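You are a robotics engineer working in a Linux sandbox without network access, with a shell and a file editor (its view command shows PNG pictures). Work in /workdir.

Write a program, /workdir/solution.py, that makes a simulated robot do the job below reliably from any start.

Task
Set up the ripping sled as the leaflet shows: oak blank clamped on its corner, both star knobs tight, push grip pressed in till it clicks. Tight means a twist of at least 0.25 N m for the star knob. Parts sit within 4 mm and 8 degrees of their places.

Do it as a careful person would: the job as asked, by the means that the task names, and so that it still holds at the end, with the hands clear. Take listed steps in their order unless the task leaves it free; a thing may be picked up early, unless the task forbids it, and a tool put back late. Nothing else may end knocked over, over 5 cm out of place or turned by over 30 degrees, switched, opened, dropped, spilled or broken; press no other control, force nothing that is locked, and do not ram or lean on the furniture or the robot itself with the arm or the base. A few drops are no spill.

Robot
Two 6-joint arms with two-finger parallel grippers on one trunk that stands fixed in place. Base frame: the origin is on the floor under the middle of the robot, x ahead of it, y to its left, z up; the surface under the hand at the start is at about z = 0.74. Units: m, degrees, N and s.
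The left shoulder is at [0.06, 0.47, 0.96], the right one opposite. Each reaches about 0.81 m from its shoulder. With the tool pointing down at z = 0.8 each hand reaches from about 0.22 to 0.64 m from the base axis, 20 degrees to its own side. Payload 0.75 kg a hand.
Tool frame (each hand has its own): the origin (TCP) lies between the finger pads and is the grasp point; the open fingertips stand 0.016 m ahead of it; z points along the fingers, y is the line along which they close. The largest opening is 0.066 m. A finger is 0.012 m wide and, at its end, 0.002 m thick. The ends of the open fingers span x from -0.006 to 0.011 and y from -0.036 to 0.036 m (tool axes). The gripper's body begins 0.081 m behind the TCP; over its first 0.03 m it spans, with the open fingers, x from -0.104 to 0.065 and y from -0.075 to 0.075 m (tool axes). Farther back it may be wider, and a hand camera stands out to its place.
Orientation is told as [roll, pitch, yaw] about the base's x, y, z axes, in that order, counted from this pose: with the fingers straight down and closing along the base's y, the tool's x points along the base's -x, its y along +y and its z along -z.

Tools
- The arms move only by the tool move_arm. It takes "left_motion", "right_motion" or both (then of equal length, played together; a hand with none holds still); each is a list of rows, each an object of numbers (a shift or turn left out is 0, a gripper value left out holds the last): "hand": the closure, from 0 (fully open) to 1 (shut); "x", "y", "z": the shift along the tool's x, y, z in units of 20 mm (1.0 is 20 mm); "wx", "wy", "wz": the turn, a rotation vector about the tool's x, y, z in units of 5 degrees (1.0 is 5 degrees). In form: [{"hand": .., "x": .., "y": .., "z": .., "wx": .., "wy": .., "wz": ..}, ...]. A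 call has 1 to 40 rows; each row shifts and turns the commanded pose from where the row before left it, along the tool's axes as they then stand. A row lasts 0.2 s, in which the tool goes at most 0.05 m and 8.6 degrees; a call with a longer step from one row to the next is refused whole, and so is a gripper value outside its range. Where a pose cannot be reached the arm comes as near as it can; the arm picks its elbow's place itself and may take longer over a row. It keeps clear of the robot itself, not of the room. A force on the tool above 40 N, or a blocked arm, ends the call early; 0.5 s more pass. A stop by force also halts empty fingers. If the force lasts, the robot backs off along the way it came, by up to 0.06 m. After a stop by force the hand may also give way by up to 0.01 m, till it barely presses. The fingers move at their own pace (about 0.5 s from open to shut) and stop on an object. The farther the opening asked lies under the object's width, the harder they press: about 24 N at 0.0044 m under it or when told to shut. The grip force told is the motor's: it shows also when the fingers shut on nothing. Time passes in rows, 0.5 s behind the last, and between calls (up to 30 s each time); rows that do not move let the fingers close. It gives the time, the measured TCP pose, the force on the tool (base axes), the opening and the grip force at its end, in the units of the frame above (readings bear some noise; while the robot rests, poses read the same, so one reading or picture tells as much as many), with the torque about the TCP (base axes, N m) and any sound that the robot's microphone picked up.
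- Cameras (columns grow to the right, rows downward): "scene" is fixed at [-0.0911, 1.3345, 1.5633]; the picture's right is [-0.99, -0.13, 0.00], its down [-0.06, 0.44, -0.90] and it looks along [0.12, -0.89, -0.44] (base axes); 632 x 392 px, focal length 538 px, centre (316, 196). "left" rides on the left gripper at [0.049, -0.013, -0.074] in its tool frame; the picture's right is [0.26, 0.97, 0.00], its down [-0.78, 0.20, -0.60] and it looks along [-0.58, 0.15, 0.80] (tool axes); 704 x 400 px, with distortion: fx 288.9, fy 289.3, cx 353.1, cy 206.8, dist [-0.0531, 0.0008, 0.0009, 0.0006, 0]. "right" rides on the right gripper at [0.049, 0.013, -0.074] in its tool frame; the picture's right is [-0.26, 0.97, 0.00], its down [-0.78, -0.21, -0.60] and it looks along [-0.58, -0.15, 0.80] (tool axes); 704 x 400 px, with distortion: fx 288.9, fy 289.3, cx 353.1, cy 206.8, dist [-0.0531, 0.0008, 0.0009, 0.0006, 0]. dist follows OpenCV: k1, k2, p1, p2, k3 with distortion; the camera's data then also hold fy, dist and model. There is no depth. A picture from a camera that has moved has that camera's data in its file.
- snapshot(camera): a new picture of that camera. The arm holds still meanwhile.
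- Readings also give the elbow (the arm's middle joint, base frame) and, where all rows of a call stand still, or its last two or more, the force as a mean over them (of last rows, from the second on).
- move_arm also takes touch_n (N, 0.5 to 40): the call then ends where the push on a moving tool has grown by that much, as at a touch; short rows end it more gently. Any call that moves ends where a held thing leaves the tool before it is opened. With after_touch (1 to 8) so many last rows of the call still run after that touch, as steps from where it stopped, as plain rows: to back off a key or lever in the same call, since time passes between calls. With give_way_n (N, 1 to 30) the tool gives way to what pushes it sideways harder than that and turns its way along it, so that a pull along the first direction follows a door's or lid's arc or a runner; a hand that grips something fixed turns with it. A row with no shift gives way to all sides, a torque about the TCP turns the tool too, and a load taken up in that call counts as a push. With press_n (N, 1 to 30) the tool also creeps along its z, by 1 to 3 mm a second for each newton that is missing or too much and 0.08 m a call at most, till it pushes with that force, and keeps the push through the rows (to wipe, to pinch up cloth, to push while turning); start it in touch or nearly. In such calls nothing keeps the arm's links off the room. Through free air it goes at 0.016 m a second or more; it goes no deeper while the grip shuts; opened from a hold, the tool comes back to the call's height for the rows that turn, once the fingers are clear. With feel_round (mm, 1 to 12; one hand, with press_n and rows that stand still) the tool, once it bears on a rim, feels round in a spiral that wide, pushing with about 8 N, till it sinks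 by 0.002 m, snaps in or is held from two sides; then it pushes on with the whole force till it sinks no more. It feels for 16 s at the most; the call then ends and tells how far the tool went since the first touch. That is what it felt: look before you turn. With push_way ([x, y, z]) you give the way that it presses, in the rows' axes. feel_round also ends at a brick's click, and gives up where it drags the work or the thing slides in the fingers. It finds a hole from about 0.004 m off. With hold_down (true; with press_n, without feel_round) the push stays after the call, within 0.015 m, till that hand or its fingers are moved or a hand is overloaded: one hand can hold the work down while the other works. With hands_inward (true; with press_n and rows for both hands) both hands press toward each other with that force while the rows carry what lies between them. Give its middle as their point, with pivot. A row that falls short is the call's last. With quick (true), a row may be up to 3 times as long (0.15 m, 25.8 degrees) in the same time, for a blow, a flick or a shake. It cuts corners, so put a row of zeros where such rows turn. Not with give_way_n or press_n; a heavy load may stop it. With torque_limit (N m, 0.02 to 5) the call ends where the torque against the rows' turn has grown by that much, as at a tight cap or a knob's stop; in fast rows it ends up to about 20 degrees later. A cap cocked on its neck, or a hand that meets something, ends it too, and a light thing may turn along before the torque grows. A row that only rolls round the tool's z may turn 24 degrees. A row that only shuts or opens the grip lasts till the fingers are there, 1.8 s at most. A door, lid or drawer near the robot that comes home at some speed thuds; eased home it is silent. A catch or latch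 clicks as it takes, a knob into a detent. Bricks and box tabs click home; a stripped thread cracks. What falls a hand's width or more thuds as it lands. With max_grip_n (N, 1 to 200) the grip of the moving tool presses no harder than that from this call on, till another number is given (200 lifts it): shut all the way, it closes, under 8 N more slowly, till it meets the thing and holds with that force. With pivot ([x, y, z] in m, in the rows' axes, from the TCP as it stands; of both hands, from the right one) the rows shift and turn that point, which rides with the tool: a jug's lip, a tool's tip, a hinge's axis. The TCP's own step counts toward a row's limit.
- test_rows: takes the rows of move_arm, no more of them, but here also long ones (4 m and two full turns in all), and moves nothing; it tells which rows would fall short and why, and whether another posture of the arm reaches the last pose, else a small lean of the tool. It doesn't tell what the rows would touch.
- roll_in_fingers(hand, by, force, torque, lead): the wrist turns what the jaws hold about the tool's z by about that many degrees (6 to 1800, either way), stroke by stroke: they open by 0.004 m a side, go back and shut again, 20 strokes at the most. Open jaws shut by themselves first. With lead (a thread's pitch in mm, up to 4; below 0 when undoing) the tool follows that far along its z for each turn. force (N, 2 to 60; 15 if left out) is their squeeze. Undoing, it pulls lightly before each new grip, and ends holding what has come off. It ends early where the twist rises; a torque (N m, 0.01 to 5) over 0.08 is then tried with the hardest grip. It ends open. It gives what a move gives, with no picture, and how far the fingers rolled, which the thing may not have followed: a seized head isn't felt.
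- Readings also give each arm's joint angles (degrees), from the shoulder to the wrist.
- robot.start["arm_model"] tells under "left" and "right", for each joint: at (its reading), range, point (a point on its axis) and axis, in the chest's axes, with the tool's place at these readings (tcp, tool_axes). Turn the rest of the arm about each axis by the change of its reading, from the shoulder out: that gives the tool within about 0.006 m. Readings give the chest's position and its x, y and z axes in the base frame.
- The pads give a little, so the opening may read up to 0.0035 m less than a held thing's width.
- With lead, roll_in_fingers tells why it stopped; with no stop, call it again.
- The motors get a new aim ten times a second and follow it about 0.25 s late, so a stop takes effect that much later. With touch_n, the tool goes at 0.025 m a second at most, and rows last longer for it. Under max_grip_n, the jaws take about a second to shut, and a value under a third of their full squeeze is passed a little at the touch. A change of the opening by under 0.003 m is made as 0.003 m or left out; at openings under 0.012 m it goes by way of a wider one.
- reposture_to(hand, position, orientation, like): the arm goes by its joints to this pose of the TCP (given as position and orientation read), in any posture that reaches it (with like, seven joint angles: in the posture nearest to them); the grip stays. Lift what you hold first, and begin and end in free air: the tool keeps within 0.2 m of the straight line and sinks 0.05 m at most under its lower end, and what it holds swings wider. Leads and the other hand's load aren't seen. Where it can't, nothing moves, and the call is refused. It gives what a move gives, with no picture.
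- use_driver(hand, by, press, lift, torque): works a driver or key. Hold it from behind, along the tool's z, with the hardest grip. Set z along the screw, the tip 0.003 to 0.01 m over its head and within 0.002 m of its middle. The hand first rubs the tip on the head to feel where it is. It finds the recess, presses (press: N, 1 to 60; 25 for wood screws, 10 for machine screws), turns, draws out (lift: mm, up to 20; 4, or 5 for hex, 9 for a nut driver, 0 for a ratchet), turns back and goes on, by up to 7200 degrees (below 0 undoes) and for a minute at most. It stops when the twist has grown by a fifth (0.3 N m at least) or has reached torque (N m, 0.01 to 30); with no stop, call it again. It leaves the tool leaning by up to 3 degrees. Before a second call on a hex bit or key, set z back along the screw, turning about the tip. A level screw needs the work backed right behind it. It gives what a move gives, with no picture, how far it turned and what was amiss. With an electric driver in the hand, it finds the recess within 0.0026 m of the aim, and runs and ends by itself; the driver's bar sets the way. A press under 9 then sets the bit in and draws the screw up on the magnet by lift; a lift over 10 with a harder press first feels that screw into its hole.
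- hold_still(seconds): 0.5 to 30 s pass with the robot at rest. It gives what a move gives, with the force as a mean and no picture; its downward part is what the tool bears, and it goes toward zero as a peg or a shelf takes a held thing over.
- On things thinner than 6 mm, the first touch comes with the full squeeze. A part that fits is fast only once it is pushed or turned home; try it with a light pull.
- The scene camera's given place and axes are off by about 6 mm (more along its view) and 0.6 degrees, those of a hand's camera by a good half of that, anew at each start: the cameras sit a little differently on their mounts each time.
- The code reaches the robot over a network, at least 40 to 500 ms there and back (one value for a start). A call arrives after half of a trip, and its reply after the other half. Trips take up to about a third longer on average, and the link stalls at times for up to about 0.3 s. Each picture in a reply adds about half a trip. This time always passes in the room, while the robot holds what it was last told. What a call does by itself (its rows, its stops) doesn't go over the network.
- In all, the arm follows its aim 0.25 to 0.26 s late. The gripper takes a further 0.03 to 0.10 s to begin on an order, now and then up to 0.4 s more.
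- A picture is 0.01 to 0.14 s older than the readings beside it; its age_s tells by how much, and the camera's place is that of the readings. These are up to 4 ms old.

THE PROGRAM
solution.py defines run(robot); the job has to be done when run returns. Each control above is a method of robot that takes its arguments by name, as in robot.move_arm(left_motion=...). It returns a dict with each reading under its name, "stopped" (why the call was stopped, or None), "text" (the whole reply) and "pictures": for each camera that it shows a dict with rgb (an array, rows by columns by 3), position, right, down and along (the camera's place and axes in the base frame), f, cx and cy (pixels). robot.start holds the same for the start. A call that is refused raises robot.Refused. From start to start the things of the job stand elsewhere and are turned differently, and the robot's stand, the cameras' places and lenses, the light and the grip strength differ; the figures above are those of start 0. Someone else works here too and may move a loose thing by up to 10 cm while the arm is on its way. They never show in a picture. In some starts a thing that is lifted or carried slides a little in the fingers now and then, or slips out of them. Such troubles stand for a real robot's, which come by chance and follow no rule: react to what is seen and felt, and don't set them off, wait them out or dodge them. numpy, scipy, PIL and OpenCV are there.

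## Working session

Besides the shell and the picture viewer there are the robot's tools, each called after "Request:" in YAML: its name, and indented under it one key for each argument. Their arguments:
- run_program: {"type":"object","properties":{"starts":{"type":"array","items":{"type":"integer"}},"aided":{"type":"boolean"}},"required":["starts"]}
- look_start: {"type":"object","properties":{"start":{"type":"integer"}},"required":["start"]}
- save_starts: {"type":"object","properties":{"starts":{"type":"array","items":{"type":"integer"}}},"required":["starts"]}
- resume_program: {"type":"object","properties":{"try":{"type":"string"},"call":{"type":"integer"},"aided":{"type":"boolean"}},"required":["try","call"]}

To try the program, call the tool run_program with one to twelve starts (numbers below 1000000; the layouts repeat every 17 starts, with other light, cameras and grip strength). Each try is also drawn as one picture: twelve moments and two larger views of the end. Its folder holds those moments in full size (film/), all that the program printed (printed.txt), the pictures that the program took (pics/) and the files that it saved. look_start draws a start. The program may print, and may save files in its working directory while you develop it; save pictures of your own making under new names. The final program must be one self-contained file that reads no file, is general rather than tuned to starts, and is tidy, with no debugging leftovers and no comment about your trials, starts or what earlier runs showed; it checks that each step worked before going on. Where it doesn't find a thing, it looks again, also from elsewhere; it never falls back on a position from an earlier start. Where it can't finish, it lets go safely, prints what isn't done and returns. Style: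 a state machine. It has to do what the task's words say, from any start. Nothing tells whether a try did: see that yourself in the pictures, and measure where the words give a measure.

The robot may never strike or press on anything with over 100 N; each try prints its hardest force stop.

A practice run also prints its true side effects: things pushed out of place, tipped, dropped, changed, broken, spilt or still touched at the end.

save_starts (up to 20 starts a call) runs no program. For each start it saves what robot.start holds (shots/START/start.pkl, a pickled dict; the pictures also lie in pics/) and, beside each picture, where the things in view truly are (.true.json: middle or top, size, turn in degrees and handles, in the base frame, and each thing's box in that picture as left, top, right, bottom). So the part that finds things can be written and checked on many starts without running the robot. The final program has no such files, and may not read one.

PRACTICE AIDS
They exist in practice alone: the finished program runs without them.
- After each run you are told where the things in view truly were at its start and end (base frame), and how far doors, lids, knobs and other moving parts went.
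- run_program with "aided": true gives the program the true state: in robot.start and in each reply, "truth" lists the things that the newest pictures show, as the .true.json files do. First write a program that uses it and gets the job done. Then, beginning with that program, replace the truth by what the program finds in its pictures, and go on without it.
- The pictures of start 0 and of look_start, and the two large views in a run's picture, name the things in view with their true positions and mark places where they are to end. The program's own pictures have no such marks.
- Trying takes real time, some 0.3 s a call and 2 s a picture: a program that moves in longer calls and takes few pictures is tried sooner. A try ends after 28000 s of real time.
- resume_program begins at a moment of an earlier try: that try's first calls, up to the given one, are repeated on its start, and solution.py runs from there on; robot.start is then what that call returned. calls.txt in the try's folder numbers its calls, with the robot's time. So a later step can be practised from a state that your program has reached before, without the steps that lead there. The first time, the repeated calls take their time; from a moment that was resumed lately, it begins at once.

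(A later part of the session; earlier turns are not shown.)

```bash
cd /workdir && cat src/j_rig.py
```

```text
from i_plan import *


# ---------------------------------------------------------------- the robot at the table

TABLE = 0.74
LOOK = unit([0, -0.42, 1])
# Views for the left arm: the spot from a middle, the camera's distance, and the tool's swing, tilt and roll.
SLED_VIEWS = [(0, 0, 0.3, 0, 0, 0), (0, 0, 0.24, 30, 15, -60), (0, 0, 0.24, -30, 15, 60), (0, 0, 0.22, 0, 35, 0),
              (0, 0, 0.27, 0, 10, 100)]
TABLE_VIEWS = [(-0.18, 0.04, 0.32, 0, 0, -45), (-0.22, 0.2, 0.32, 0, -20, -20), (-0.17, 0.33, 0.32, 0, -10, 10),
               (0, 0.3, 0.32, 0, 0, 60), (0.02, 0.36, 0.32, 0, 25, 0), (0.18, 0.36, 0.32, 0, 15, 0),
               (0.18, 0.2, 0.32, 30, 15, -30), (0.17, 0, 0.32, 0, 20, -30)]
CLOSE_VIEWS = [(0, 0, 0.18, 0, 15, -60), (0, 0, 0.18, 0, 15, 50)]
NEAR_VIEWS = [(0, 0, 0.3, 0, 0, -70), (0, 0, 0.27, 0, 10, 0), (0, 0, 0.3, 0, 0, 70)]


class Lost(Trouble):
    """A thing that isn't where it was thought to be."""

    def __init__(self, thing):
        super().__init__(f"the {thing.kind.name} isn't where it was")
        self.thing = thing


def upright(turn):
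    """The tool's turn with its tilt taken out."""
    axis = np.cross(turn[:, 2], -UP)
    return rot(unit(axis) * math.atan2(norm(axis), -turn[2, 2])) @ turn


class Rig:
    """Both arms and what they know of the table: how they get about, and how they look at things."""

    def __init__(self, robot):
        self.link = Link(robot)
        self.arms = self.link.arms
        self.table, self.gauge, self.sled, self.things, self.missing = TABLE, None, None, [], []
        self.clutter = np.full(Space.X.shape, 0.18, np.float32)
        self.bare = np.zeros(Space.X.shape, bool)
        self.remap()

    # ------------------------------------------------------------ getting about

    def chart(self, but=(), extra=()):
        standing = [thing for thing in self.things if thing.carrier not in self.arms and thing not in but]
        return Space(self.table, self.clutter, self.bare, bodies(standing) + list(extra))

    def remap(self, *but):
        self.space = self.chart(but)

    def other(self, arm):
        return self.arms[1 - self.arms.index(arm)]

    def load(self, arm):
        return next((thing for thing in self.things if thing.carrier is arm), None)

    def hull(self, arm):
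        """Points all over the gripper and what it holds."""
        load = self.load(arm)
        return np.vstack([BODY_SKIN, *on_fingers(FINGER_SKIN, arm.width if load else OPEN)]
                         + ([apply(load.local, load.kind.cloud[::5])] if load else []))

    def travel(self, arm, goal, width=None):
        """Goes to these joint readings, over all that stands in the way."""
        points, ways = self.hull(arm), []
        if width is not None:
            arm.hand = 1 - width / OPEN
        for lifts in sorted(itertools.product((0, 4, 8, 14, 22), repeat=2), key=sum):
            corners = [arm.q] + [q - [0, lift * DEG, 0, 0, 0, 0] for q, lift in zip((arm.q, goal), lifts) if lift] + [goal]
            poses = arm.pose(np.vstack([np.linspace(a, b, 3 + int(np.abs(a - b).max() / 0.04))
                                        for a, b in zip(corners, corners[1:])]))
            height = (poses[:, 2, :3] @ points.T).min(1) + poses[:, 2, 3] - self.table
            clear = np.minimum(self.space.clear(poses, points), height - 0.06)
            along = np.r_[0, np.cumsum(np.linalg.norm(np.diff(poses[:, :3] @ [0.08, 0, 0, 1], axis=0), axis=1))]
            need = np.minimum(np.minimum(clear[0] + 0.3 * along, clear[-1] + 0.3 * (along[-1] - along)), 0.03)
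            ways.append(((clear - need).min() - sum(lifts) * 0.05 * MM, corners))
            if (clear - need).min() > -3 * MM:
                break
        if max(way[0] for way in ways) < -6 * MM: say("   tight travel", max(way[0] for way in ways) / MM)  #dev
        arm.move(*max(ways, key=lambda way: way[0])[1][1:])

    def park(self, arm):
        goal = arm.joints(frame(rot_z(-0.3 * arm.sign) @ DOWN, arm.shoulder + [0.27, 0.02 * arm.sign, 0.09]))[0]
        if np.abs(goal - arm.q).max() > 0.12:
            self.travel(arm, goal)

    def use(self, arm):
        """Readies one arm for work, and gets the other out of its way."""
        self.remap()
        self.park(self.other(arm))
        arm.sync()

    def vantage(self, arm, point, distance, turn):
        """Joint readings at which the camera looks at a point from about so far, the tool turned about like this."""
        options = np.array(list(itertools.product(range(-40, 41, 10), range(-30, 51, 10), (1, 1.2, 1.45, 1.75))))
        outward = rot_z(heading(point - arm.shoulder))
        poses = np.tile(np.eye(4), (len(options), 1, 1))
        poses[:, :3, :3] = outward @ spin(1, -options[:, 1] * DEG) @ outward.T @ spin(2, options[:, 0] * DEG) @ turn
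        ahead = arm.seat[:3, 3] + distance * options[:, 2:] * (arm.seat[:3, :3] @ LOOK)
        poses[:, :3, 3] = point - (poses[:, :3, :3] @ ahead[..., None])[..., 0]
        q, spare = arm.joints(poses)
        fine = (spare > 0.01) & (arm.room(q) > 8 * DEG) & (self.space.clear(poses, self.hull(arm)) > 0.018)
        cost = (((options - [0, 0, 1]) / [20, 10, 0.12]) ** 2).sum(1)
        return q[fine][cost[fine].argmin()] if fine.any() else None

    # ------------------------------------------------------------ looking

    def look(self, arm):
        picture = self.link.call("snapshot", camera=arm.side)["pictures"][arm.side]
        LOG["pics"].append(dict(n=LOG["count"], side=arm.side, q=arm.q, w=arm.width, cam=arm.camera(), seat=arm.seat, tool=arm.pose(), truth=self.link.reply.get("truth"), tag="", items=[], things=[(t.kind.name, t.pose) for t in self.things], jpg=cv2.imencode(".jpg", np.asarray(picture["rgb"])[..., ::-1], [cv2.IMWRITE_JPEG_QUALITY, 96, cv2.IMWRITE_JPEG_SAMPLING_FACTOR, cv2.IMWRITE_JPEG_SAMPLING_FACTOR_444])[1], meta={k: v for k, v in picture.items() if k != "rgb"}))  #dev
        return Sight(arm, picture).mask()

    def tour(self, arm, middle, views, spin_by=0):
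        """Takes these views round a point, as far as the arm can."""
        sights, side = [], -arm.sign
        for x, y, distance, swing, tilt, roll in views:
            point = middle + [x, side * y, 0]
            turn = rot_z(heading(point - arm.shoulder) + side * swing * DEG) @ rot_y(-tilt * DEG) @ DOWN
            q = self.vantage(arm, point, distance, turn @ rot_z(side * (roll + spin_by) * DEG))
            if q is not None:
                self.travel(arm, q, None if self.load(arm) else OPEN)
                sights.append(self.look(arm))
        return sights

    def view(self, arm, thing, turn):
        """Pictures of a resting thing from close by: of its middle, or of both ends of a long one."""
        sights, half = [], thing.kind.cloud[:, 1].max() * thing.pose[:3, 1] * 0.8
        for point in [thing.middle + half, thing.middle - half] if thing.kind is BLANK else [thing.middle]:
            q = self.vantage(arm, point, 0.165, upright(turn))
            if q is not None:
                self.travel(arm, q, OPEN)
                sights.insert(0, self.look(arm))
        sights = sights or self.tour(arm, thing.middle, NEAR_VIEWS[1:2])
        if not sights:
            raise Trouble(f"there is no way to look at the {thing.kind.name}")
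        return sights

    def assembly(self):
        """The sled and the parts that sit snugly in it, as one shape."""
        shape = Shape()
        shape.join(SLED.shape, np.eye(4), 1)
        for thing in self.things:
            if thing.snug:
                shape.join(thing.kind.shape, thing.local, 3)
        return shape

    def lock(self, sight, reach):
        """The sled's match in a picture, within so many millimetres of its place; None if it isn't plain to see."""
        cov, shape, pose = 4 * self.gauge.doubt(sight), self.assembly(), self.sled.pose
        others = bodies([thing for thing in self.things if not thing.snug], self.sled)
        others.append((GRIPPER, self.other(sight.arm).pose()))
        match = fit([(sight.view, sight.camera, others)], shape, pose, cov, (5, 3, 2, 1.2, 0.8, 0.8))
        if reach and match.count > 20 and (match.score < 0.64 or cov[3, 3] > DEG ** 2):
            wide = roam(sight, shape, pose, cov + spread(5, 5, 0, 0, 0, 3), others, reach)
            say("   roamed", match.score, "->", wide.score, wide.count, gap(pose, wide.pose) / U6)  #dev
            match = wide if wide.merit > max(match.merit + 0.04, 0.56) and wide.count > 80 else match
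        say("   sled", match.score, match.count, gap(pose, match.pose) / U6)  #dev
        return match if match.merit > 0.54 else None

    def fix(self, sight, reach=0):
        """Corrects the sled's place and the arm's errors by a picture; gives the sled's pose as that one shows it."""
        self.gauge.loosen(0.5 * MM, 0.2 * DEG)
        match = self.lock(sight, reach)
        if match is None:
            return None
        shown("fix", (SLED, match.pose))  #dev
        moved = gap(self.sled.pose, match.pose)
        if norm(moved[:2]) > 3 * MM or abs(moved[5]) > DEG:
            self.gauge.loosen(norm(moved[:2]), abs(moved[5]))
        seen = inv(sight.camera) @ match.pose
        self.gauge.learn([(sight.arm, sight.q, seen, match.info)])
        return sight.camera @ seen

    def regain(self, arm):
        """Finds the sled again from farther off."""
        for view in NEAR_VIEWS:
            for sight in self.tour(arm, self.sled.pose[:3, 3], [view]):
                if self.fix(sight, 42) is not None:
                    return self.remap()
                match = find_sled(sight, self.assembly(), self.table, spread(20, 20, 1, 0.3, 0.3, 8))
                if match.score > 0.58 and match.count > 150:
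                    self.gauge.move(match.pose)
                    self.fix(sight)
                    return self.remap()
        raise Trouble("the sled isn't to be seen")

    def locate(self, thing, sights):
        """Sets a resting thing's pose by pictures from close by, the newest first."""
        kind, others, widths = thing.kind, bodies(self.things, thing), (6, 4, 2, 1.2, 0.8)
        square = squared(kind, thing.pose, self.table)
        prior = thing.pose if square is None else square
        shifts = np.array([shift(x, y) for x in np.arange(-9, 10, 3) * MM for y in np.arange(-9, 10, 3) * MM])
        scores = scan(sights[0].view, kind.shape, inv(sights[0].camera) @ prior, inv(prior) @ shifts @ prior, 9)
        starts, match = [prior] + peaks(scores, shifts @ prior, 2, 4 * MM), NO_MATCH
        if square is not None:
            match = best(lay_over(kind, start, resting(kind, start, 3, 4, 0.5, 0.2), sights, others, widths) for start in starts)
        if kind.leans or match.score < 0.66:
            askew = best(lay_over(kind, start, resting(kind, start, 3, 4, 3, 6), sights, others, widths)
                         for start in starts + [thing.pose])
            say("   askew", match.score, askew.score, gap(prior, askew.pose) / U6)  #dev
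            match = askew if askew.merit > match.merit + 0.04 else match
        say("   locate", kind.name, match.score, match.sureness, match.count, gap(prior, match.pose) / U6)  #dev
        shown("locate", (kind, match.pose))  #dev
        newest = lay_over(kind, match.pose, spread(1, 1, 1, 1, 1, 1), sights[:1], others, (1.2, 0.8))
        if match.sureness < 0.38 or newest.count > 30 and newest.score < 0.3:
            raise Lost(thing)
        thing.place(match.pose, thing.carrier)

    def behold(self, thing, sight):
        """Sets a held thing's pose in the fingers by a picture."""
        kind, others, prior = thing.kind, bodies(self.things, thing), thing.pose
        pad = inv(thing.local) @ shift(*PAD)
        cov = adjoint(pad) @ spread(1.2, 0.6, 1.2, 2, 5, 2) @ adjoint(pad).T
        slides = np.array([pad @ frame(rot_y(a * DEG), mm(x, 0, z)) @ inv(pad)
                           for a in range(-36, 37, 6) for x in range(-12, 13, 3) for z in range(-9, 13, 3)])
        scores = scan(sight.view, kind.shape, inv(sight.camera) @ prior, slides, 11, 100)
        stayed, *slid = [lay_over(kind, prior @ slide, cov, [sight], others, (6, 4, 2, 1.2, 0.8, 0.8))
                         for slide in [np.eye(4)] + peaks(scores, slides, 3, 4 * MM)]
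        least = np.clip(0.58, stayed.score + 0.1, stayed.score + 0.17)
        match = best([stayed] + [match for match in slid if match.score > least and match.evidence > stayed.evidence + 10])
        say("   behold" if match is stayed else "   SLID", kind.name, match.score, match.count, gap(prior @ pad, match.pose @ pad) / U6, [round(m.score, 2) for m in [stayed] + slid])  #dev
        shown("behold", (kind, match.pose))  #dev
        if match.merit > 0.42:
            thing.place(match.pose, thing.carrier)

    def witness(self, thing, goal):
        """Sets a long held thing's pose by the other hand's picture of its end and the sled, which it hides from its own."""
        holder, arm, reach = thing.carrier, self.other(thing.carrier), thing.kind.cloud[:, 1].max()
        end = min(apply(goal, [(0, reach, 0), (0, -reach, 0)]), key=lambda point: norm(point - arm.shoulder))
        hand = [(GRIPPER, holder.pose())]
        self.space = self.chart(extra=hand + [(thing.kind.shape, thing.pose)])
        arm.sync()
        for sight in self.tour(arm, end, [(0, 0, 0.18, 0, 0, -45)]):
            sled = self.fix(sight, 21)
            if sled is None:
                self.regain(arm)
                break
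            match = best(lay_over(thing.kind, thing.pose @ shift(y=y), spread(2, 3, 2, 1.5, 2, 1.5), [sight],
                                  bodies(self.things, thing) + hand, (6, 4, 2, 1.2, 0.8, 0.8)) for y in mm(0, -5, 5, -10, 10))
            say("   witness", match.score, match.count, gap(thing.pose, match.pose) / U6, "z", (match.pose - thing.pose)[:3, 3] / MM)  #dev
            shown("witness", (thing.kind, match.pose))  #dev
            if match.merit > 0.5:
                thing.place(self.sled.pose @ inv(sled) @ match.pose, holder)
        self.remap()

    def observe(self, thing, seated):
        """Looks at a held part and its seat, which is given in the sled's frame; gives the seat as the hand will find it."""
        sight, sled = self.look(thing.carrier), None
        self.behold(thing, sight)
        if thing.kind is BLANK:
            self.witness(thing, self.sled.pose @ seated)
        else:
            sled = self.fix(sight, 9)
        return (self.sled.pose if sled is None else sled) @ seated

    def is_seated(self, arm, thing, seated):
        """Looks at a part that was let go in its seat, which is given in the sled's frame, and notes where it truly is."""
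        self.use(arm)
        kind, sights = thing.kind, self.view(arm, thing, arm.pose()[:3, :3])
        if self.fix(sights[0], 21) is None:
            self.regain(arm)
        for again in (False, True):
            sights = sights + self.tour(arm, thing.middle, CLOSE_VIEWS) if again else sights
            goal, others = self.sled.pose @ seated, bodies(self.things, thing)
            snug = lay_over(kind, goal, resting(kind, goal, 0.7, 2, 0.3, 0.5), sights, others, (3, 2, 1.2, 0.8))
            free = best(lay_over(kind, start, spread(2, 2, 2, 4, 4, 4), sights, others, (6, 4, 2, 1.2, 0.8))
                        for start in (goal, thing.pose, shift(z=8 * MM) @ goal))
            say("   SEATED?", kind.name, snug.score, snug.count, gap(goal, snug.pose) / U6, "free", free.score, gap(goal, free.pose) / U6)  #dev
            shown("seated", (kind, (snug if snug.merit > free.merit - 0.1 else free).pose))  #dev
            for match in (snug, free):
                off = gap(goal, match.pose)
                if match.merit > max(0.42, free.merit - 0.1) and norm(off[:3]) < 3.2 * MM and norm(off[3:]) < 7 * DEG:
                    thing.place(match.pose, self.gauge, kind in (VEE, STOP, GRIP, POST, BLANK))
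                    return True
            if free.merit > (0.45 if again else max(0.58, snug.merit + 0.22)):
                thing.place(free.pose)
                return False
        raise Lost(thing)

    # ------------------------------------------------------------ looking round

    def overview(self, arm):
        """A picture that shows the sled, and the sled's pose in it."""
        for x, y in ((0.48, 0), (0.45, 0.15), (0.45, -0.15), (0.6, 0), (0.35, 0)):
            for sight in self.tour(arm, np.array([x, y, self.table]), [(0, 0, 0.39, 0, 0, -45)]):
                match = find_sled(sight, SLED.shape, self.table, spread(20, 20, 15, 4, 4, 8))
                if match.score > 0.66 and match.count > 250:
                    return sight, match.pose
        raise Trouble("the sled isn't to be seen")

    def calibrate(self):
        """Finds the sled, and from views of it, how far the arms and their cameras are from their readings."""
        sightings, taken = [], []
        for arm in self.arms:
            self.use(arm)
            first, pose = self.overview(arm)
            if arm is self.arms[0]:
                level = frame(rot_z(heading(pose[:3, 0])), [*pose[:2, 3], self.table]) @ SLED.rests[0]
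                self.gauge = Gauge(self.arms, level)
                self.sled = Thing(SLED, level, self.gauge)
                self.things = [self.sled]
                self.clutter[np.hypot(Space.X - level[0, 3], Space.Y - level[1, 3]) < 0.33] = 0.1
                self.remap()
            sights = [first] + self.tour(arm, self.sled.pose[:3, 3], SLED_VIEWS)
            arm.seat, score = find_mount([sight.unmask().view for sight in sights[:3]], arm.width, arm.seat)
            say("mount", arm.side, score)  #dev
            count = 0
            for sight in sights:
                match = self.lock(sight.mask(), 42)
                if match and match.score > 0.68 and match.count > 60:
                    sightings.append((arm, sight.q, inv(sight.camera) @ match.pose, match.info))
                    self.gauge.learn(sightings, afresh=True)
                    count += 1
            if count < 3 or score < 0.55:
                raise Trouble(f"the {arm.side} camera couldn't be set by the sled")
            taken += sights + self.tour(arm, self.sled.pose[:3, 3], TABLE_VIEWS)
        for sight in taken:
            match = self.lock(sight, 0) if all(sight.q is not q for _, q, _, _ in sightings) else None
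            if match and match.score > 0.72 and match.count > 150:
                sightings.append((sight.arm, sight.q, inv(sight.camera) @ match.pose, match.info))
        self.gauge.learn(sightings, afresh=True)
        self.gauge.anchor()
        self.table = (self.sled.pose @ inv(SLED.rests[0]))[2, 3]
        say("errors", [arm.errors[5:11] / DEG for arm in self.arms], "sled", self.sled.pose[:3, 3] / MM)  #dev
        return taken

    def lacking(self, kind):
        return kind.count - sum(thing.kind is kind for thing in self.things)

    def take_stock(self, sights):
        """Adds the things that these pictures show on the table and that aren't known yet."""
        for kind in KINDS:
            seeds = seeds_for(kind, sights, self.table, self.things, self.lacking(kind))
            self.things += find(kind, seeds, sights, self.things, self.lacking(kind))

    def map_table(self, sights):
        """Notes what else stands on the table, and the bare table among the kit."""
        heights, bare = carve(sights, self.table, self.things)
        self.clutter = heights * ~(footprints(self.things, self.table, 0.012) & (heights < 0.03))
        among = np.zeros(heights.shape, np.uint8)
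        corners = np.argwhere(footprints(self.things, self.table, 0.008))[:, ::-1].astype(np.int32)
        cv2.fillConvexPoly(among, cv2.convexHull(corners), 1)
        self.bare = (bare | footprints(self.things[1:], self.table, 0.012)) & (cv2.dilate(among, np.ones((13, 13))) > 0)
        self.remap()

    def ground(self):
        """The table with the known things on it."""
        return Space(self.table, np.zeros_like(self.clutter), self.bare, bodies(self.things), True)

    def suspects(self, kind, spot, reach, sights):
        """The places within so far of a spot where the pictures hint at a thing of this kind, the likeliest first."""
        ground, turns, places = self.ground(), lies(kind), []
        tiles = [spot + [x, y, 0] for x, y in itertools.product(np.arange(-12, 13) * 0.1, repeat=2) if math.hypot(x, y) <= reach]
        away = cv2.distanceTransform(np.uint8(~self.bare), cv2.DIST_L2, 3) * Space.CELL
        guesses = [fallen(kind, turns, tile, 48 * MM, sights, ground, False) for tile in tiles
                   if PLATFORM[0] < tile[0] < 0.86 and abs(tile[1]) < 0.8 and away[Space.cells(tile)] < 0.22]
        poses = peaks(*map(np.concatenate, zip(*guesses)), 50, 8 * MM) if guesses else []

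        def promise(match):
            middle = apply(match.pose, kind.middle)
            return match.sureness - 0.3 * min(norm(middle - spot), 0.3) - 0.1 * (self.clutter[Space.cells(middle)] > 0.04)

        for match in sorted(likeliest(kind, poses, 7, sights, ground, self.things), key=promise, reverse=True):
            middle = apply(match.pose, kind.middle)
            if match.sureness > 0.34 and all(norm(middle - place) > 0.025 for place in places):
                say("   suspect", match.sureness, middle / MM, "lying", kind.lying(match.pose))  #dev
                places.append(middle)
        return places

    def miss(self, thing):
        """Takes a thing off the map and puts it on the list of those to look for."""
        thing.place(thing.pose)
        self.things.remove(thing)
        self.missing.append(thing)

    def recheck(self, spot, sights):
        """Misses the loose parts near a spot that aren't in their places in these pictures."""
        for thing in [thing for thing in self.things if thing.kind.pinches and not thing.carrier]:
            if norm(thing.middle - spot) < 0.06 + thing.kind.radius:
                match = lay_over(thing.kind, thing.pose, resting(thing.kind, thing.pose, 3, 5, 1.5, 3), sights,
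                                 bodies(self.things, thing), (6, 4, 2, 1.2, 0.8))
                say("   recheck", thing.kind.name, match.sureness, match.count)  #dev
                if match.count > 150 and match.sureness < 0.33:
                    self.miss(thing)

    def examine(self, kind, spot, reach, least):
        """Looks from close by for a thing of this kind within so far of a spot, however it lies; tells if it is there."""
        arm = min(self.arms, key=lambda arm: norm(arm.shoulder - spot))
        self.use(arm)
        sights = self.tour(arm, spot, [(0, 0, 0.15 + kind.radius, 0, 10, roll) for roll in (-75, 0, 75)])
        self.recheck(spot, sights)
        match = pick_out(kind, spot, reach, sights, self.ground(), self.things)
        say("   examined", match.sureness, match.merit, apply(match.pose, kind.middle) / MM, "lying", kind.lying(match.pose), "up", match.pose[2, :3])  #dev
        if sights: shown("examine", (kind, match.pose))  #dev
        thing = Thing(kind, match.pose)
        if match.sureness < least + 0.08 * (self.clutter[Space.cells(thing.middle)] > 0.012):
            return False
        self.things.append(thing)
        self.clutter[footprints([thing], self.table, 0.015)] = 0
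        return True

    def fill_gaps(self, sights):
        """Has a closer look where the survey's pictures hint at a part that is still lacking."""
        for kind in KINDS:
            places = self.suspects(kind, self.sled.pose[:3, 3], 1.2, sights) if kind.pinches and self.lacking(kind) else []
            for place in places[:3]:
                if self.lacking(kind):
                    self.examine(kind, place, 28 * MM, 0.5)

    def seek(self, kind, spot, rounds):
        """Looks for a missing thing round the spot where it was last, and then all over the table; less choosy each round."""
        sights, seen, least, sled = [], [], 0.46 - 0.025 * rounds, self.sled.pose[:3, 3]
        spot = np.r_[spot[:2], self.table]
        near, far = sorted(self.arms, key=lambda arm: norm(arm.shoulder - spot))
        for arms, point, views, reach in (([near], spot, NEAR_VIEWS, 0.15), ([far], spot, NEAR_VIEWS, 0.45),
                                          ([near, far], sled, TABLE_VIEWS, 1.2)):
            for arm in arms:
                self.use(arm)
                sights += self.tour(arm, point, views, (0, 35, -35)[rounds % 3])
            places = [place for place in self.suspects(kind, spot, reach, sights)
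                      if all(norm(place - other) > 0.025 for other in seen)][:4 if point is sled else 2]
            if any(self.examine(kind, place, 28 * MM, least) for place in places):
                return True
            if not seen and self.examine(kind, spot, 72 * MM, least):
                return True
            seen += places + [spot]
        return False
```

```bash
cd /workdir && cat lg.sh show.py | head -60; grep -n "CHAOS\|TROUBLE" runs/025_start19/log.txt | cut -c1-200
```

```text
#!/bin/bash
# lg.sh RUN a b [grep -v pattern]
awk -v a=$2 -v b=$3 '{n=substr($1,2)+0; if(n>=a&&n<=b) print}' runs/$1/log.txt | grep -Ev "${4:-XXXX}" | sed -E 's/ +/ /g; s/\[ /[/g; s/ \]/]/g' | cut -c1-${W:-170}
"""show.py RUN n1,n2,tag,... [cols] [scale] [crop]"""
from dev import *
from e_parts import *
K={k.name:k for k in KINDS+[SLED]}
log=pickle.load(open('runs/'+sys.argv[1]+'/log.pkl','rb'))
tags=sys.argv[2].split(','); ims=[]; first=min(c['n'] for c in log['calls']+log['pics'])-1
import glob
for d in log['pics']:
    if d['tag'] in tags or str(d['n']) in tags:
        if 'jpg' in d: bgr=cv2.imdecode(d['jpg'],1)
        else:
            import json
            f=min(glob.glob(f"runs/{sys.argv[1]}/pics/*_{d['side']}.json"),key=lambda f:norm(np.array(json.load(open(f))['position'])-d['meta']['position'])); bgr=cv2.imread(f[:-4]+'png')
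        v=View(dict(d['meta'],rgb=bgr[...,::-1])); v.free=free_pixels(v,d['seat'],d['w'])
        im=draw(v,[(K[k].shape,inv(d['cam'])@P) for k,P in d['items']] if 'raw' not in tags else [],float(sys.argv[4]) if len(sys.argv)>4 else 1,.65,eval(sys.argv[5]) if len(sys.argv)>5 else (100,0,604,300))
        cv2.putText(im,f"{d['n']} {d['tag']}",(5,18),0,.6,(0,0,255),2); ims.append(im)
mont(ims,'v/a.png',int(sys.argv[3]) if len(sys.argv)>3 else 3)
117:[133] CHAOS hover end stop [404.   37.6 886.1]
118:[133] TROUBLE test drop
231:[300] CHAOS hover heel post [ 544.  -232.1  897.4]
232:[300] TROUBLE test drop
366:[529] CHAOS hover clamp bar [491.9 -40.  878.4]
367:[529] TROUBLE test drop
417:[597] CHAOS hover clamp bar [356.6 217.3 871.2]
418:[597] TROUBLE test drop
463:[663] CHAOS hover washer [ 322.  -385.5  818.6]
464:[663] TROUBLE test drop
482:[691] CHAOS hover washer [448.9 -75.  890.2]
483:[691] TROUBLE test drop
490:[700] TROUBLE the washer isn't where it was
513:[730] TROUBLE stopped in row 9 (right hand): the arm was blocked (hand on something outside); the commanded pose is now the measured one
520:[736] TROUBLE stopped in row 7 (right hand): the force on the tool passed its limit at 45 N (the readings are from after the stop); the commanded pose is now the measured one
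526:[742] TROUBLE stopped in row 6 (right hand): the force on the tool passed its limit at 51 N (the readings are from after the stop); the commanded pose is now the measured one
532:[748] TROUBLE stopped in row 7 (right hand): the force on the tool passed its limit at 46 N (the readings are from after the stop); the commanded pose is now the measured one
538:[754] TROUBLE stopped in row 6 (right hand): the force on the tool passed its limit at 48 N (the readings are from after the stop); the commanded pose is now the measured one
545:[761] TROUBLE stopped in row 3 (right hand): the force on the tool passed its limit at 40 N (the readings are from after the stop); the commanded pose is now the measured one
551:[768] TROUBLE stopped in row 3 (right hand): the force on the tool passed its limit at 40 N (the readings are from after the stop); the commanded pose is now the measured one
557:[775] TROUBLE stopped in row 3 (right hand): the force on the tool passed its limit at 44 N (the readings are from after the stop); the commanded pose is now the measured one
```

View /workdir/runs/025_start19/film.png

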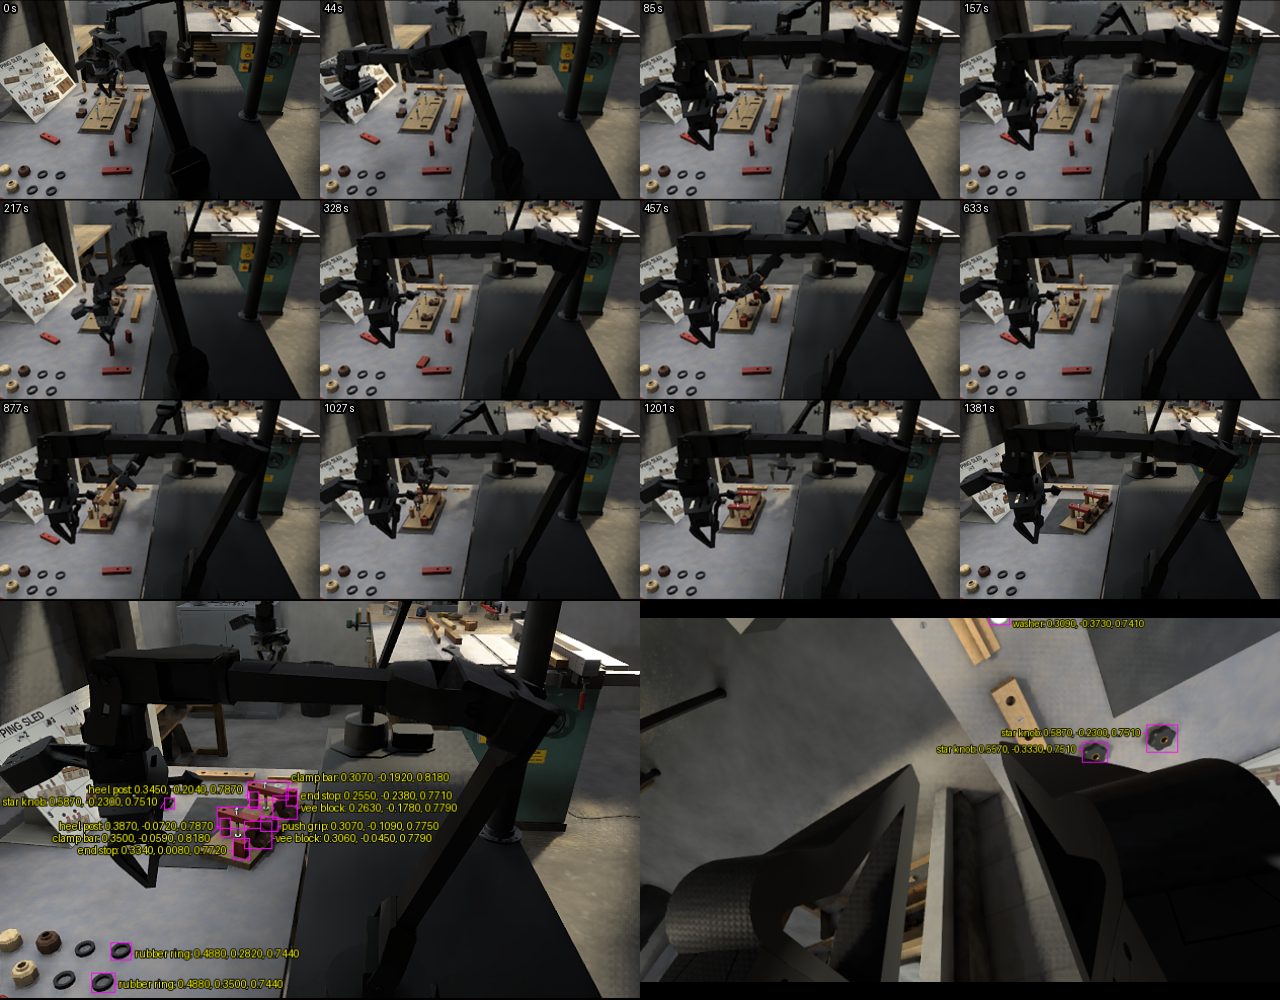

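```bash
cd /workdir && W=220 ./lg.sh 025_start19 655 742 "lower|orbit"; sed -n '700,735p' runs/025_start19/calls.txt | cut -c1-200
```

```text
[656] askew 0.68 0.68 [0.3 0. 0.4 1.3 -0.6 -0.]
[656] locate washer 0.68 0.61 208 [0.3 -0.1 0.1 0. -0. -0.]
[658] settled [-0. -0.4 -0.5 -0.2 0.2 -0.1] 1
[659] grip 21.90 of 24.00 tool moved [-0.1 0.1 0.2 -0.5 -0.3 -0.2]
[660] CARRY t 1164
[663] CHAOS hover washer [322. -385.5 818.6]
[663] TROUBLE test drop
[663] RECOVER t 1170
[665] WRITE_OFF t 1171
[665] CHOOSE t 1171
[665] SEEK t 1171
[672] suspect 0.73 [311.7 -374. 743.] lying 0
[679] recheck washer 0.73 285
[679] examined 0.6445599 0.75 [311.3 -374. 741.7] lying 0 up [0. 0. 1.]
[679] CHOOSE t 1197
[679] PLAN washer [330.2 -410.9 753.1] right tilt 2 > 0 pad [0. 0. 3.] cost 0.11 to [449.3 -64.7 826.6]
[679] FETCH t 1197
[682] askew 0.87 0.87 [0.3 0.5 0.2 0.2 0.4 0.]
[682] locate washer 0.87 0.76 104 [0.4 0.5 0. 0. 0. -0.]
[685] askew 0.82 0.83 [0.2 -0.1 -0.4 -0.7 -1. -0.]
[685] locate washer 0.82 0.74 208 [0. -0.1 -0.1 -0. -0. -0.]
[686] settled [0.6 -0.6 -1.1 -0.1 -0.2 0.1] 0
[687] grip 21.50 of 24.00 tool moved [-0. 0.8 -0.7 -0.1 0.1 -0.1]
[688] CARRY t 1212
[691] CHAOS hover washer [448.9 -75. 890.2]
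[691] TROUBLE test drop
[691] RECOVER t 1220
[693] WRITE_OFF t 1221
[693] CHECK t 1221
[696] sled 0.69 315 [-0.1 0.1 -0.3 0. -0. -0.]
[696] SEATED? washer 0.34 92 [-1.2 0.5 -0. -0. -0. -0.] free 0.30 [1. 1.1 -0.2 -1. -0.2 -0.]
[700] SEATED? washer 0.33 277 [-1.1 0.3 -0.2 0. -0. -0.] free 0.29 [6.7 2.3 -0.1 0.1 -0.5 0.]
[700] TROUBLE the washer isn't where it was
[700] RECOVER t 1229
[702] WRITE_OFF t 1231
[702] CHOOSE t 1231
[702] SEEK t 1231
[709] suspect 0.7921265 [452.3 -121.8 763.4] lying 0
[709] suspect 0.36586332 [581.2 -219.6 763.8] lying 0
[716] examined 0.7426925 0.81 [452.3 -122. 763.5] lying 0 up [-0. -0. 1.]
[716] CHOOSE t 1258
[716] PLAN washer [452.3 -122. 763.5] right tilt 13 > 12 pad [0. 0. 5.2] cost 6.93 to [447. -204.6 826.5]
[716] FETCH t 1258
[719] askew 0.76 0.77 [0.4 -0.3 -0.6 -1.4 0.6 0.]
[719] locate washer 0.76 0.66 104 [0.3 -0.2 -0.1 -0. 0. -0.]
[719] CHOOSE t 1267
[719] PLAN washer [452.6 -122.2 762.5] right tilt 12 > 12 pad [0. 0. 6.2] cost 9.22 to [447. -204.6 826.5]
[719] FETCH t 1267
[722] askew 0.71 0.72 [0.2 -0.1 -1.1 -1.6 -0.2 0.]
[722] locate washer 0.71 0.60 104 [-0. 0.1 -0.1 -0. 0. -0.]
[725] askew 0.64 0.64 [0. -0.1 -0.7 -2.2 -0.1 -0.]
[725] locate washer 0.64 0.57 208 [-0.1 0. -0.1 -0. -0. -0.]
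[726] settled [0.6 0.8 0.4 -0. 0.1 -0.1] 0
[728] grip 23.30 of 24.00 tool moved [0.1 -1.1 0.1 -0.1 -0.2 -0.1]
[729] CARRY t 1285
[730] TROUBLE stopped in row 9 (right hand): the arm was blocked (hand on something outside); the commanded pose is now the measured one
[730] RECOVER t 1287
[732] PUT_ASIDE t 1288
[733] CARRY t 1290
[735] behold washer 0.09 78 [-1.5 0.1 -0.2 0. 0.2 0.] [0.09, 0.14, 0.15, 0.12]
[735] SET_DOWN t 1298
[736] HEARD pop
[736] TROUBLE stopped in row 7 (right hand): the force on the tool passed its limit at 45 N (the readings are from after the stop); the commanded pose is now the measured one
[736] RECOVER t 1300
[738] PUT_ASIDE t 1302
[739] CARRY t 1304
[741] behold washer 0.09 80 [-0.5 0.3 -0.2 -0.1 -0.7 -0.] [0.09, 0.17, 0.16, 0.15]
[741] SET_DOWN t 1309
[742] TROUBLE stopped in row 6 (right hand): the force on the tool passed its limit at 51 N (the readings are from after the stop); the commanded pose is now the measured one
[742] RECOVER t 1311
700 1229.3 s snapshot
701 1230.2 s reposture_to
702 1231.0 s reposture_to
703 1232.1 s reposture_to
704 1236.2 s move_arm
705 1236.3 s snapshot
706 1239.1 s move_arm
707 1239.2 s snapshot
708 1242.0 s move_arm
709 1242.0 s snapshot
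710 1246.5 s reposture_to
711 1251.4 s move_arm
712 1251.5 s snapshot
713 1254.3 s move_arm
714 1254.4 s snapshot
715 1258.4 s move_arm
716 1258.5 s snapshot
717 1261.8 s reposture_to
718 1267.2 s move_arm
719 1267.2 s snapshot
720 1273.8 s reposture_to
721 1274.7 s move_arm
722 1274.8 s snapshot
723 1276.7 s move_arm
724 1277.6 s move_arm
725 1277.7 s snapshot
726 1279.7 s move_arm
727 1281.1 s move_arm
728 1282.5 s move_arm
729 1284.6 s move_arm
730 1286.9 s move_arm
731 1287.7 s reposture_to
732 1288.5 s reposture_to
733 1290.4 s move_arm
734 1297.8 s move_arm
735 1297.8 s snapshot
```

```bash
cd /workdir && cat src/i_plan.py
```

```text
from h_find import *


# ---------------------------------------------------------------- grasps and plans

SLACK = 8 * MM
PITCH = 1.25 * MM
GAZE = unit([-0.55, 0, 1])
CORNERS = np.vstack([skin(spans, 1000) for spans in GRIPPER_BOXES]) * MM


class Seat:
    """A part's place on the sled, the part in it, if any, and whether all is done there.

    depth: how far down the part goes into it; ease: the height at which the hand lets go; sweep: through how many
    of the part's equal turns the hand has to turn it after that.
    """

    def __init__(self, kind, x, y, z, depth, ease=2, sweep=0, roll=0):
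        self.kind, self.depth, self.ease, self.sweep = kind, depth * MM, ease * MM, sweep
        self.pose = frame(rot_y(roll * DEG), mm(x, y, z))
        self.thing, self.done, self.turned, self.stroke, self.tight = None, False, 0.0, None, False

    @property
    def height(self):
        """How far a knob still has to be screwed down."""
        return self.ease - PITCH * self.turned / (2 * math.pi)


class Hold:
    """A grasp of one arm: the tool's pose in the part's frame, the part's width there, and the cost so far."""

    def __init__(self, arm, kind, grasp, width, cost):
        self.arm, self.kind, self.grasp, self.width, self.cost = arm, kind, grasp, width, cost
        self.shut, self.least = grasp, width
        self.widest = np.abs(apply(inv(grasp), kind.cloud)[:, 1]).max() < width / 2 + 2 * MM or kind is BAR

    def way_out(self, tools):
        """The way that the open hand leaves the part: straight up where the part lets it, else along the fingers."""
        return np.where(self.widest & (np.abs(tools[..., 2:3, 1]) < 0.3), UP, -tools[..., :3, 2])


def span(points):
    """The least opening at which the fingers keep clear of points in the tool's frame; infinite if the palm doesn't."""
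    x, y, z = points.T / MM
    x0, x1, flare = (np.interp(-z, -FINGER_SECTIONS[:, 0], column) for column in FINGER_SECTIONS[:, 1:4].T)
    return 2 * MM * (np.abs(y) - flare)[(z < 16) & (x > x0) & (x < x1)].max(initial=0) if z.min() > -60 else np.inf


@functools.lru_cache(None)
def grasps(kind):
    """The grasps all round each of the kind's pinches, with their widths and demerits."""
    found, points = [], kind.shape.cloud(32)
    for point, axis, width, demerit in kind.pinches:
        across = {"x": rot_z(90 * DEG), "y": np.eye(3), "z": rot_x(90 * DEG)}[axis]
        for flip, angle in itertools.product(circle(2), circle(60)):
            R = across @ rot_y(angle) @ DOWN @ rot_z(flip)
            grasp = frame(R, mm(*point) - R @ PAD)
            cloud = apply(inv(grasp), points)
            if (0 < span(cloud) <= (width + 1.6) * MM
                    and all(np.abs(kind.alike @ grasp - other).max((1, 2)).min() > 5e-4 for other, _, _ in found)):
                found.append((grasp, width * MM, demerit))
    return found


def poise(hold, table, tools):
    """How awkward the tool's tilt is at these poses; infinite where it is too flat, or meets the table or the platform."""
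    tips = np.vstack(on_fingers(FINGER_SKIN[FINGER_SKIN[:, 2] == 16], hold.width + SLACK))
    ahead, high = (tools[:, k, :3] @ CORNERS.T + tools[:, k, 3:] for k in (0, 2))
    low = np.minimum((tools[:, 2, :3] @ tips.T).min(1) + tools[:, 2, 3], high.min(1) - BODY_MARGIN)
    fine = (tools[:, 2, 2] < -0.42) & (low > table + 0.8 * MM) & ((ahead > PLATFORM[0]) | (high > PLATFORM[1])).all(1)
    tilt = np.arccos(-tools[:, 2, 2].clip(-1, 1))
    return np.where(fine, (tilt / (32 * DEG)) ** 2 + np.maximum(0.8 + tools[:, 2, :3] @ GAZE, 0), np.inf)


def strain(hold, space, tools, rise, rough=False):
    """How awkward it is to take up or set down a part with the tool at these poses; infinite where it won't do.

    The part goes straight up or down by rise. A rough reckoning doesn't heed what stands on the table.
    """
    flat = tools.reshape(-1, 4, 4)
    cost, poised = np.full(len(flat), np.inf), poise(hold, space.table, flat)
    at = np.flatnonzero(poised < np.inf)
    if not len(at):
        return cost.reshape(tools.shape[:-2])
    ways = np.repeat(flat[at][None], 3, 0)
    ways[1, :, :3, 3] += 0.035 * hold.way_out(flat[at])
    ways[2, :, 2, 3] += rise
    q, spare = hold.arm.joints(ways)
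    spare, room = spare.min(0), hold.arm.room(q).min(0)
    ok = (spare > 5 * MM) & (room > 10 * DEG) & (np.ptp(q, axis=0).max(-1) < 1)
    at, ways = at[ok], ways[:, ok]
    cost[at] = poised[at] + 4 * np.maximum(1 - spare[ok] / 0.025, 0) ** 2 + 3 * np.maximum(1 - room[ok] / (28 * DEG), 0) ** 2
    if len(at) and not rough:
        steps = [ways[0] + share * (ways[k] - ways[0]) for k, share in ((0, 0), (1, 0.3), (1, 0.7), (2, 0.3), (2, 1))]
        clear = space.gripper(np.array(steps), hold.width + SLACK).min(0)
        cost[at] += np.where(clear > 0.7 * MM, 5 * np.maximum(1 - clear / (7 * MM), 0) ** 2, np.inf)
    return cost.reshape(tools.shape[:-2])


def throughout(costs, count):
    """For each entry along the last axis, the worst of it and the next so many, going round."""
    return np.max([np.roll(costs, -k, -1) for k in range(count + 1)], 0)


class Plan:
    """A part, its hold, the pose at which to let go of it, the seat there if any, and the cost of the whole way."""

    def __init__(self, thing=None, hold=None, target=None, seat=None, cost=np.inf):
        self.thing, self.hold, self.target, self.seat, self.cost = thing, hold, target, seat, cost


def cheapest(plans):
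    return min(plans, key=lambda plan: plan.cost, default=Plan())


class Planner:
    """Plans a part's way to a seat: at once if one hand can do it, else by a stop on the way."""

    LIFT = 0.045

    def __init__(self, arms, space, sled, thing, toll=0):
        self.arms, self.space, self.sled, self.thing, self.kind, self.toll = arms, space, sled, thing, thing.kind, toll

    def reach(self, hold, poses, seat=None, rough=False):
        """For each pose of the part: the hold's cost with the strain there, and the best of the equal turns."""
        turns = self.kind.as_good[::-1]
        costs = strain(hold, self.space, poses[:, None] @ turns @ hold.shut,
                       seat.depth - seat.ease + 0.02 if seat else self.LIFT, rough)
        costs = throughout(costs, seat.sweep if seat else 0)
        return hold.cost + costs.min(1), turns[costs.argmin(1)]

    def over(self, seat):
        return shift(z=seat.ease) @ self.sled @ seat.pose

    def holds(self, seat=None, shunned=()):
        """All ways to take the part where it is, or to hold it in a seat; those like one that failed cost more."""
        pose, found = self.over(seat) if seat else self.thing.pose, []
        for arm in self.arms:
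            for grasp, width, demerit in grasps(self.kind):
                (cost,), (turn,) = self.reach(Hold(arm, self.kind, grasp, width, demerit), pose[None], seat)
                if cost < np.inf:
                    found.append(Hold(arm, self.kind, turn @ grasp, width, cost))
        if not found and not seat:
            found = self.skewed()
        for hold, failed in itertools.product(found, shunned):
            hold.cost += 2.0 * (norm(gap(pose @ hold.grasp, failed) / [1, 1, 1, 30, 30, 30]) < 0.012)
        return sorted(found, key=lambda hold: hold.cost)

    def skewed(self):
        """Ways to take a part that is hard to reach: short of its middle, or askew so that the fingers turn it as they shut."""
        pose, options = self.thing.pose, []
        swept = np.vstack([apply(shift(z=-z) @ pose, self.kind.cloud[::2]) for z in mm(0, 6, 12, 24)])
        yaws, leans, backs, rises = np.array(list(itertools.product(
            np.radians(range(-48, 49, 8)), np.radians([-9, 0, 9]), mm(0, 5, 10, 14), mm(0, 3.5)))).T
        turns = np.array([frame(rot_z(yaw) @ rot_x(lean)) for yaw, lean in zip(yaws, leans)])
        for grasp, width, demerit in grasps(self.kind):
            tools, costs = pose @ self.kind.alike @ grasp, demerit + 6 * abs(yaws) + 12 * abs(leans) + 400 * (backs + rises)
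            for tool in tools[(tools[:, 2, 2] < -0.5) & (np.abs(tools[:, 2, 1]) < 0.13)]:
                pad = frame(rot_z(heading(tool[:3, 1]) - 90 * DEG), apply(tool, PAD))
                shut = np.repeat(tool[None], len(backs), 0)
                shut[:, :3, 3] -= backs[:, None] * tool[:3, 2] * [1, 1, 0] - rises[:, None] * UP
                askew = pad @ turns @ inv(pad) @ shut
                for arm in self.arms:
                    rough = costs + strain(Hold(arm, self.kind, grasp, width, 0), self.space, askew, self.LIFT, True)
                    options += [(rough[k], costs[k], arm, askew[k], shut[k], width) for k in np.flatnonzero(rough < np.inf)]
        found = []
        for _, cost, arm, askew, shut, width in sorted(options, key=lambda option: option[0])[:3000]:
            wide = max(span(apply(inv(askew), swept)), width) if len(found) < 24 else np.inf
            if wide < OPEN - SLACK and span(apply(shift(z=2 * MM) @ inv(shut) @ pose, self.kind.cloud)) > 0.8 * width:
                hold = Hold(arm, self.kind, inv(pose) @ askew, wide, cost)
                hold.widest, hold.shut, hold.least = True, inv(pose) @ shut, width
                hold.cost += strain(hold, self.space, askew, self.LIFT)
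                found += [hold] if hold.cost < np.inf else []
        return found

    def direct(self, holds, seat):
        best = Plan()
        for hold in holds:
            if hold.cost < best.cost:
                (cost,), (turn,) = self.reach(hold, self.over(seat)[None], seat)
                if cost < best.cost:
                    best = Plan(self.thing, hold, self.sled @ seat.pose @ turn, seat, cost)
        return best

    def stops(self, way):
        """The poses in which the part could be set down this way on free spots of the table, and their demerits."""
        cells = tuple(np.argwhere(self.space.open[::10, ::10] > 0.016).T * 10)
        spots = np.array([shift(x, y, self.space.table) for x, y in zip(Space.X[cells], Space.Y[cells])]).reshape(-1, 1, 4, 4)
        upright = abs(way[2, 2]) > 0.99
        yaws = [0] if upright and len(self.kind.as_good) >= 24 else circle(24)[:24 // (self.kind.turns if upright else 1)]
        turned = np.array([frame(rot_z(yaw)) @ shift(*-apply(way, self.kind.middle)[:2]) @ way for yaw in yaws])
        poses = (spots @ turned).reshape(-1, 4, 4)
        room = self.space.room(poses, self.kind.cloud[::9])
        return poses[room > 10 * MM], 3 * np.maximum(1 - room[room > 10 * MM] / 0.035, 0)

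    def fittest(self, holds, way):
        """The holds that best suit the part when it lies this way."""
        poses = shift(x=0.5, z=self.space.table) @ way @ self.kind.as_good
        costs = np.array([hold.cost + poise(hold, self.space.table, poses @ hold.shut).min() for hold in holds])
        return [holds[k] for k in np.argsort(costs)[:24] if costs[k] < np.inf]

    def detour(self, poses, number):
        """A guess at what is left to do from poses of this rest that no hand can take the part to its seat from."""
        return 25 + 20 * number + 40 * np.max([np.linalg.norm(poses[..., :3, 3] - arm.shoulder, axis=-1) for arm in self.arms], 0)

    def by_stop(self, holds, ends, number):
        """The best way by a stop in one of the part's rests; failing that, a stop that eases the way."""
        way, pose = self.kind.rests[number], self.thing.pose
        holds, ends, (poses, demerits) = self.fittest(holds, way), self.fittest(ends, way), self.stops(way)
        if not holds or not len(poses):
            return Plan()
        demerits += 2 + 2 * number + (4 if self.kind in (POST, WASHER) else 0)
        detour = self.detour(poses, number)
        if self.thing.carrier not in self.arms:
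            detour[detour > self.detour(pose, self.kind.lying(pose)) - 2] = np.inf

        def costs(chosen, rough):
            down = [self.reach(hold, poses[chosen], rough=rough) for hold in holds]
            onward = [self.reach(hold, poses[chosen], rough=rough)[0] for hold in ends]
            return np.array([cost for cost, _ in down]) + np.min(onward + [detour[chosen]], 0) + demerits[chosen], down

        order, best = np.argsort(costs(np.arange(len(poses)), True)[0].min(0)), Plan()
        for chosen in (order[:30], order[30:200:5], order[200:2000:50]):
            if len(chosen) and best.cost > 15:
                total, down = costs(chosen, False)
                h, k = np.unravel_index(total.argmin(), total.shape)
                best = cheapest([best, Plan(self.thing, holds[h], poses[chosen[k]] @ down[h][1][k], None, total[h, k])])
        return best

    def indirect(self, holds, seat):
        """The best way by a stop on the table."""
        ends, best = self.holds(seat), Plan()
        for number in range(1 if self.kind is WASHER else len(self.kind.rests)):
            if best.cost > 4 + 2 * number:
                best = cheapest([best, self.by_stop(holds, ends, number)])
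        return best

    def way(self, holds, seat):
        """The best way; one by a stop has to be better by the toll."""
        plan = self.direct(holds, seat)
        other = Plan() if plan.cost < 7 + self.toll else self.indirect(holds, seat)
        return other if other.cost + self.toll < plan.cost else plan

    def stroke(self, seat):
        """The hold with which to start the best clockwise stroke round a knob in its seat, and the stroke's angle."""
        pose, turns = self.sled @ seat.pose, np.array([frame(rot_z(-a)) for a in circle(36)])
        strokes = []
        for arm in self.arms:
            for grasp, width, _ in grasps(self.kind):
                costs = strain(Hold(arm, self.kind, grasp, width, 0), self.space, pose @ turns @ grasp, 0.02)
                for count in (4, 6, 9, 12, 15, 18, 24):
                    worst = throughout(costs, count) + 40 / count
                    strokes.append((Hold(arm, self.kind, turns[worst.argmin()] @ grasp, width, worst.min()), count * 10 * DEG))
        return min(strokes, key=lambda stroke: stroke[0].cost)


class Foreman:
    """Settles which part is moved next, and where to."""

    def __init__(self, rig, steps):
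        self.rig, self.steps = rig, steps
        self.shunned, self.prospects, self.stops = [], {}, collections.Counter()

    def seats(self, kind):
        return next(step for step in self.steps if step[0].kind is kind)

    def loose(self, kind):
        seated = [seat.thing for step in self.steps for seat in step]
        return [thing for thing in self.rig.things if thing.kind is kind and thing not in seated]

    def astray(self, thing):
        """Whether a loose part lies on the sled."""
        return (np.abs(apply(inv(self.rig.sled.pose), thing.middle)[:2]) < mm(65, 150)).all()

    def planner(self, thing, gone=(), ghosts=()):
        """A planner for a thing, as if some things were gone and some seats were filled."""
        sled = self.rig.sled.pose
        space = self.rig.chart([thing, *gone], [(seat.kind.shape, sled @ seat.pose) for seat in ghosts])
        return Planner(self.rig.arms, space, sled, thing, 2 * self.stops[thing.kind])

    def before(self, step):
        return [seat for earlier in self.steps[:self.steps.index(step)] for seat in earlier if not seat.thing]

    def rescue(self):
        """A plan to move a later part now, or what is in its way, if the parts before it would put it out of reach."""
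        for step in self.steps:
            ghosts = self.before(step)
            for thing in self.loose(step[0].kind) if ghosts else ():
                fresh = thing not in self.prospects
                if fresh:
                    gone = [other for seat in ghosts for other in self.loose(seat.kind)]
                    holds = self.planner(thing, gone, ghosts + step[:2 * len(step) - 2]).holds()
                    self.prospects[thing] = holds[0].cost if holds and not self.astray(thing) else np.inf
                prospect, plan = self.prospects[thing], Plan()
                holds = self.planner(thing).holds(shunned=self.shunned) if prospect > 8 else []
                if holds and holds[0].cost < max(prospect - 3, 2 * prospect - 13):
                    planner = self.planner(thing, ghosts=ghosts)
                    plan = cheapest(planner.indirect(holds, seat) for seat in step)
                elif fresh and prospect == np.inf:
                    plan = self.unblock([thing]) or plan
                if plan.cost < 20 + prospect:
                    say("rescue", thing.kind.name, float(prospect), float(plan.cost))  #dev
                    del self.prospects[thing]
                    self.prospects.pop(plan.thing, None)
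                    return plan
        return None

    def deliver(self, seats):
        """The plan that best gets a loose part on its way to one of these seats, with an eye to its twin."""
        plans = {}
        for thing in self.loose(seats[0].kind):
            planner = self.planner(thing)
            holds = planner.holds(shunned=self.shunned)
            plans.update({(thing, seat): (planner, holds, planner.direct(holds, seat)) for seat in seats})

        def cost(pair):
            rest = sum(min(plans[other][2].cost, 12) for other in plans if not set(other) & set(pair))
            far = norm(pair[0].middle - apply(self.rig.sled.pose, pair[1].pose[:3, 3]))
            return min(plans[pair][2].cost, 12) + 0.99 * rest + 0.01 * far - 24 * self.astray(pair[0])

        for thing, seat in sorted(plans, key=cost):
            planner, holds, _ = plans[thing, seat]
            plan = planner.way(holds, seat)
            if plan.hold:
                return plan
        return None

    def unblock(self, things):
        """A plan to move another part that keeps the hands from one of these."""
        for thing in things:
            neighbours = [(other, step) for step in self.steps for other in self.loose(step[0].kind) if other is not thing]
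            for other, step in sorted(neighbours, key=lambda pair: norm(pair[0].middle - thing.middle))[:5]:
                holds = self.planner(thing, [other]).holds()
                if holds:
                    hand = [(box_shape(200, 200, 3), shift(*(thing.pose @ holds[0].grasp)[:2, 3], self.rig.table))]
                    planner = Planner(self.rig.arms, self.rig.chart([other], hand), self.rig.sled.pose, other)
                    plan = planner.indirect(self.planner(other).holds(shunned=self.shunned), step[0])
                    if plan.hold:
                        return plan
        return None
```

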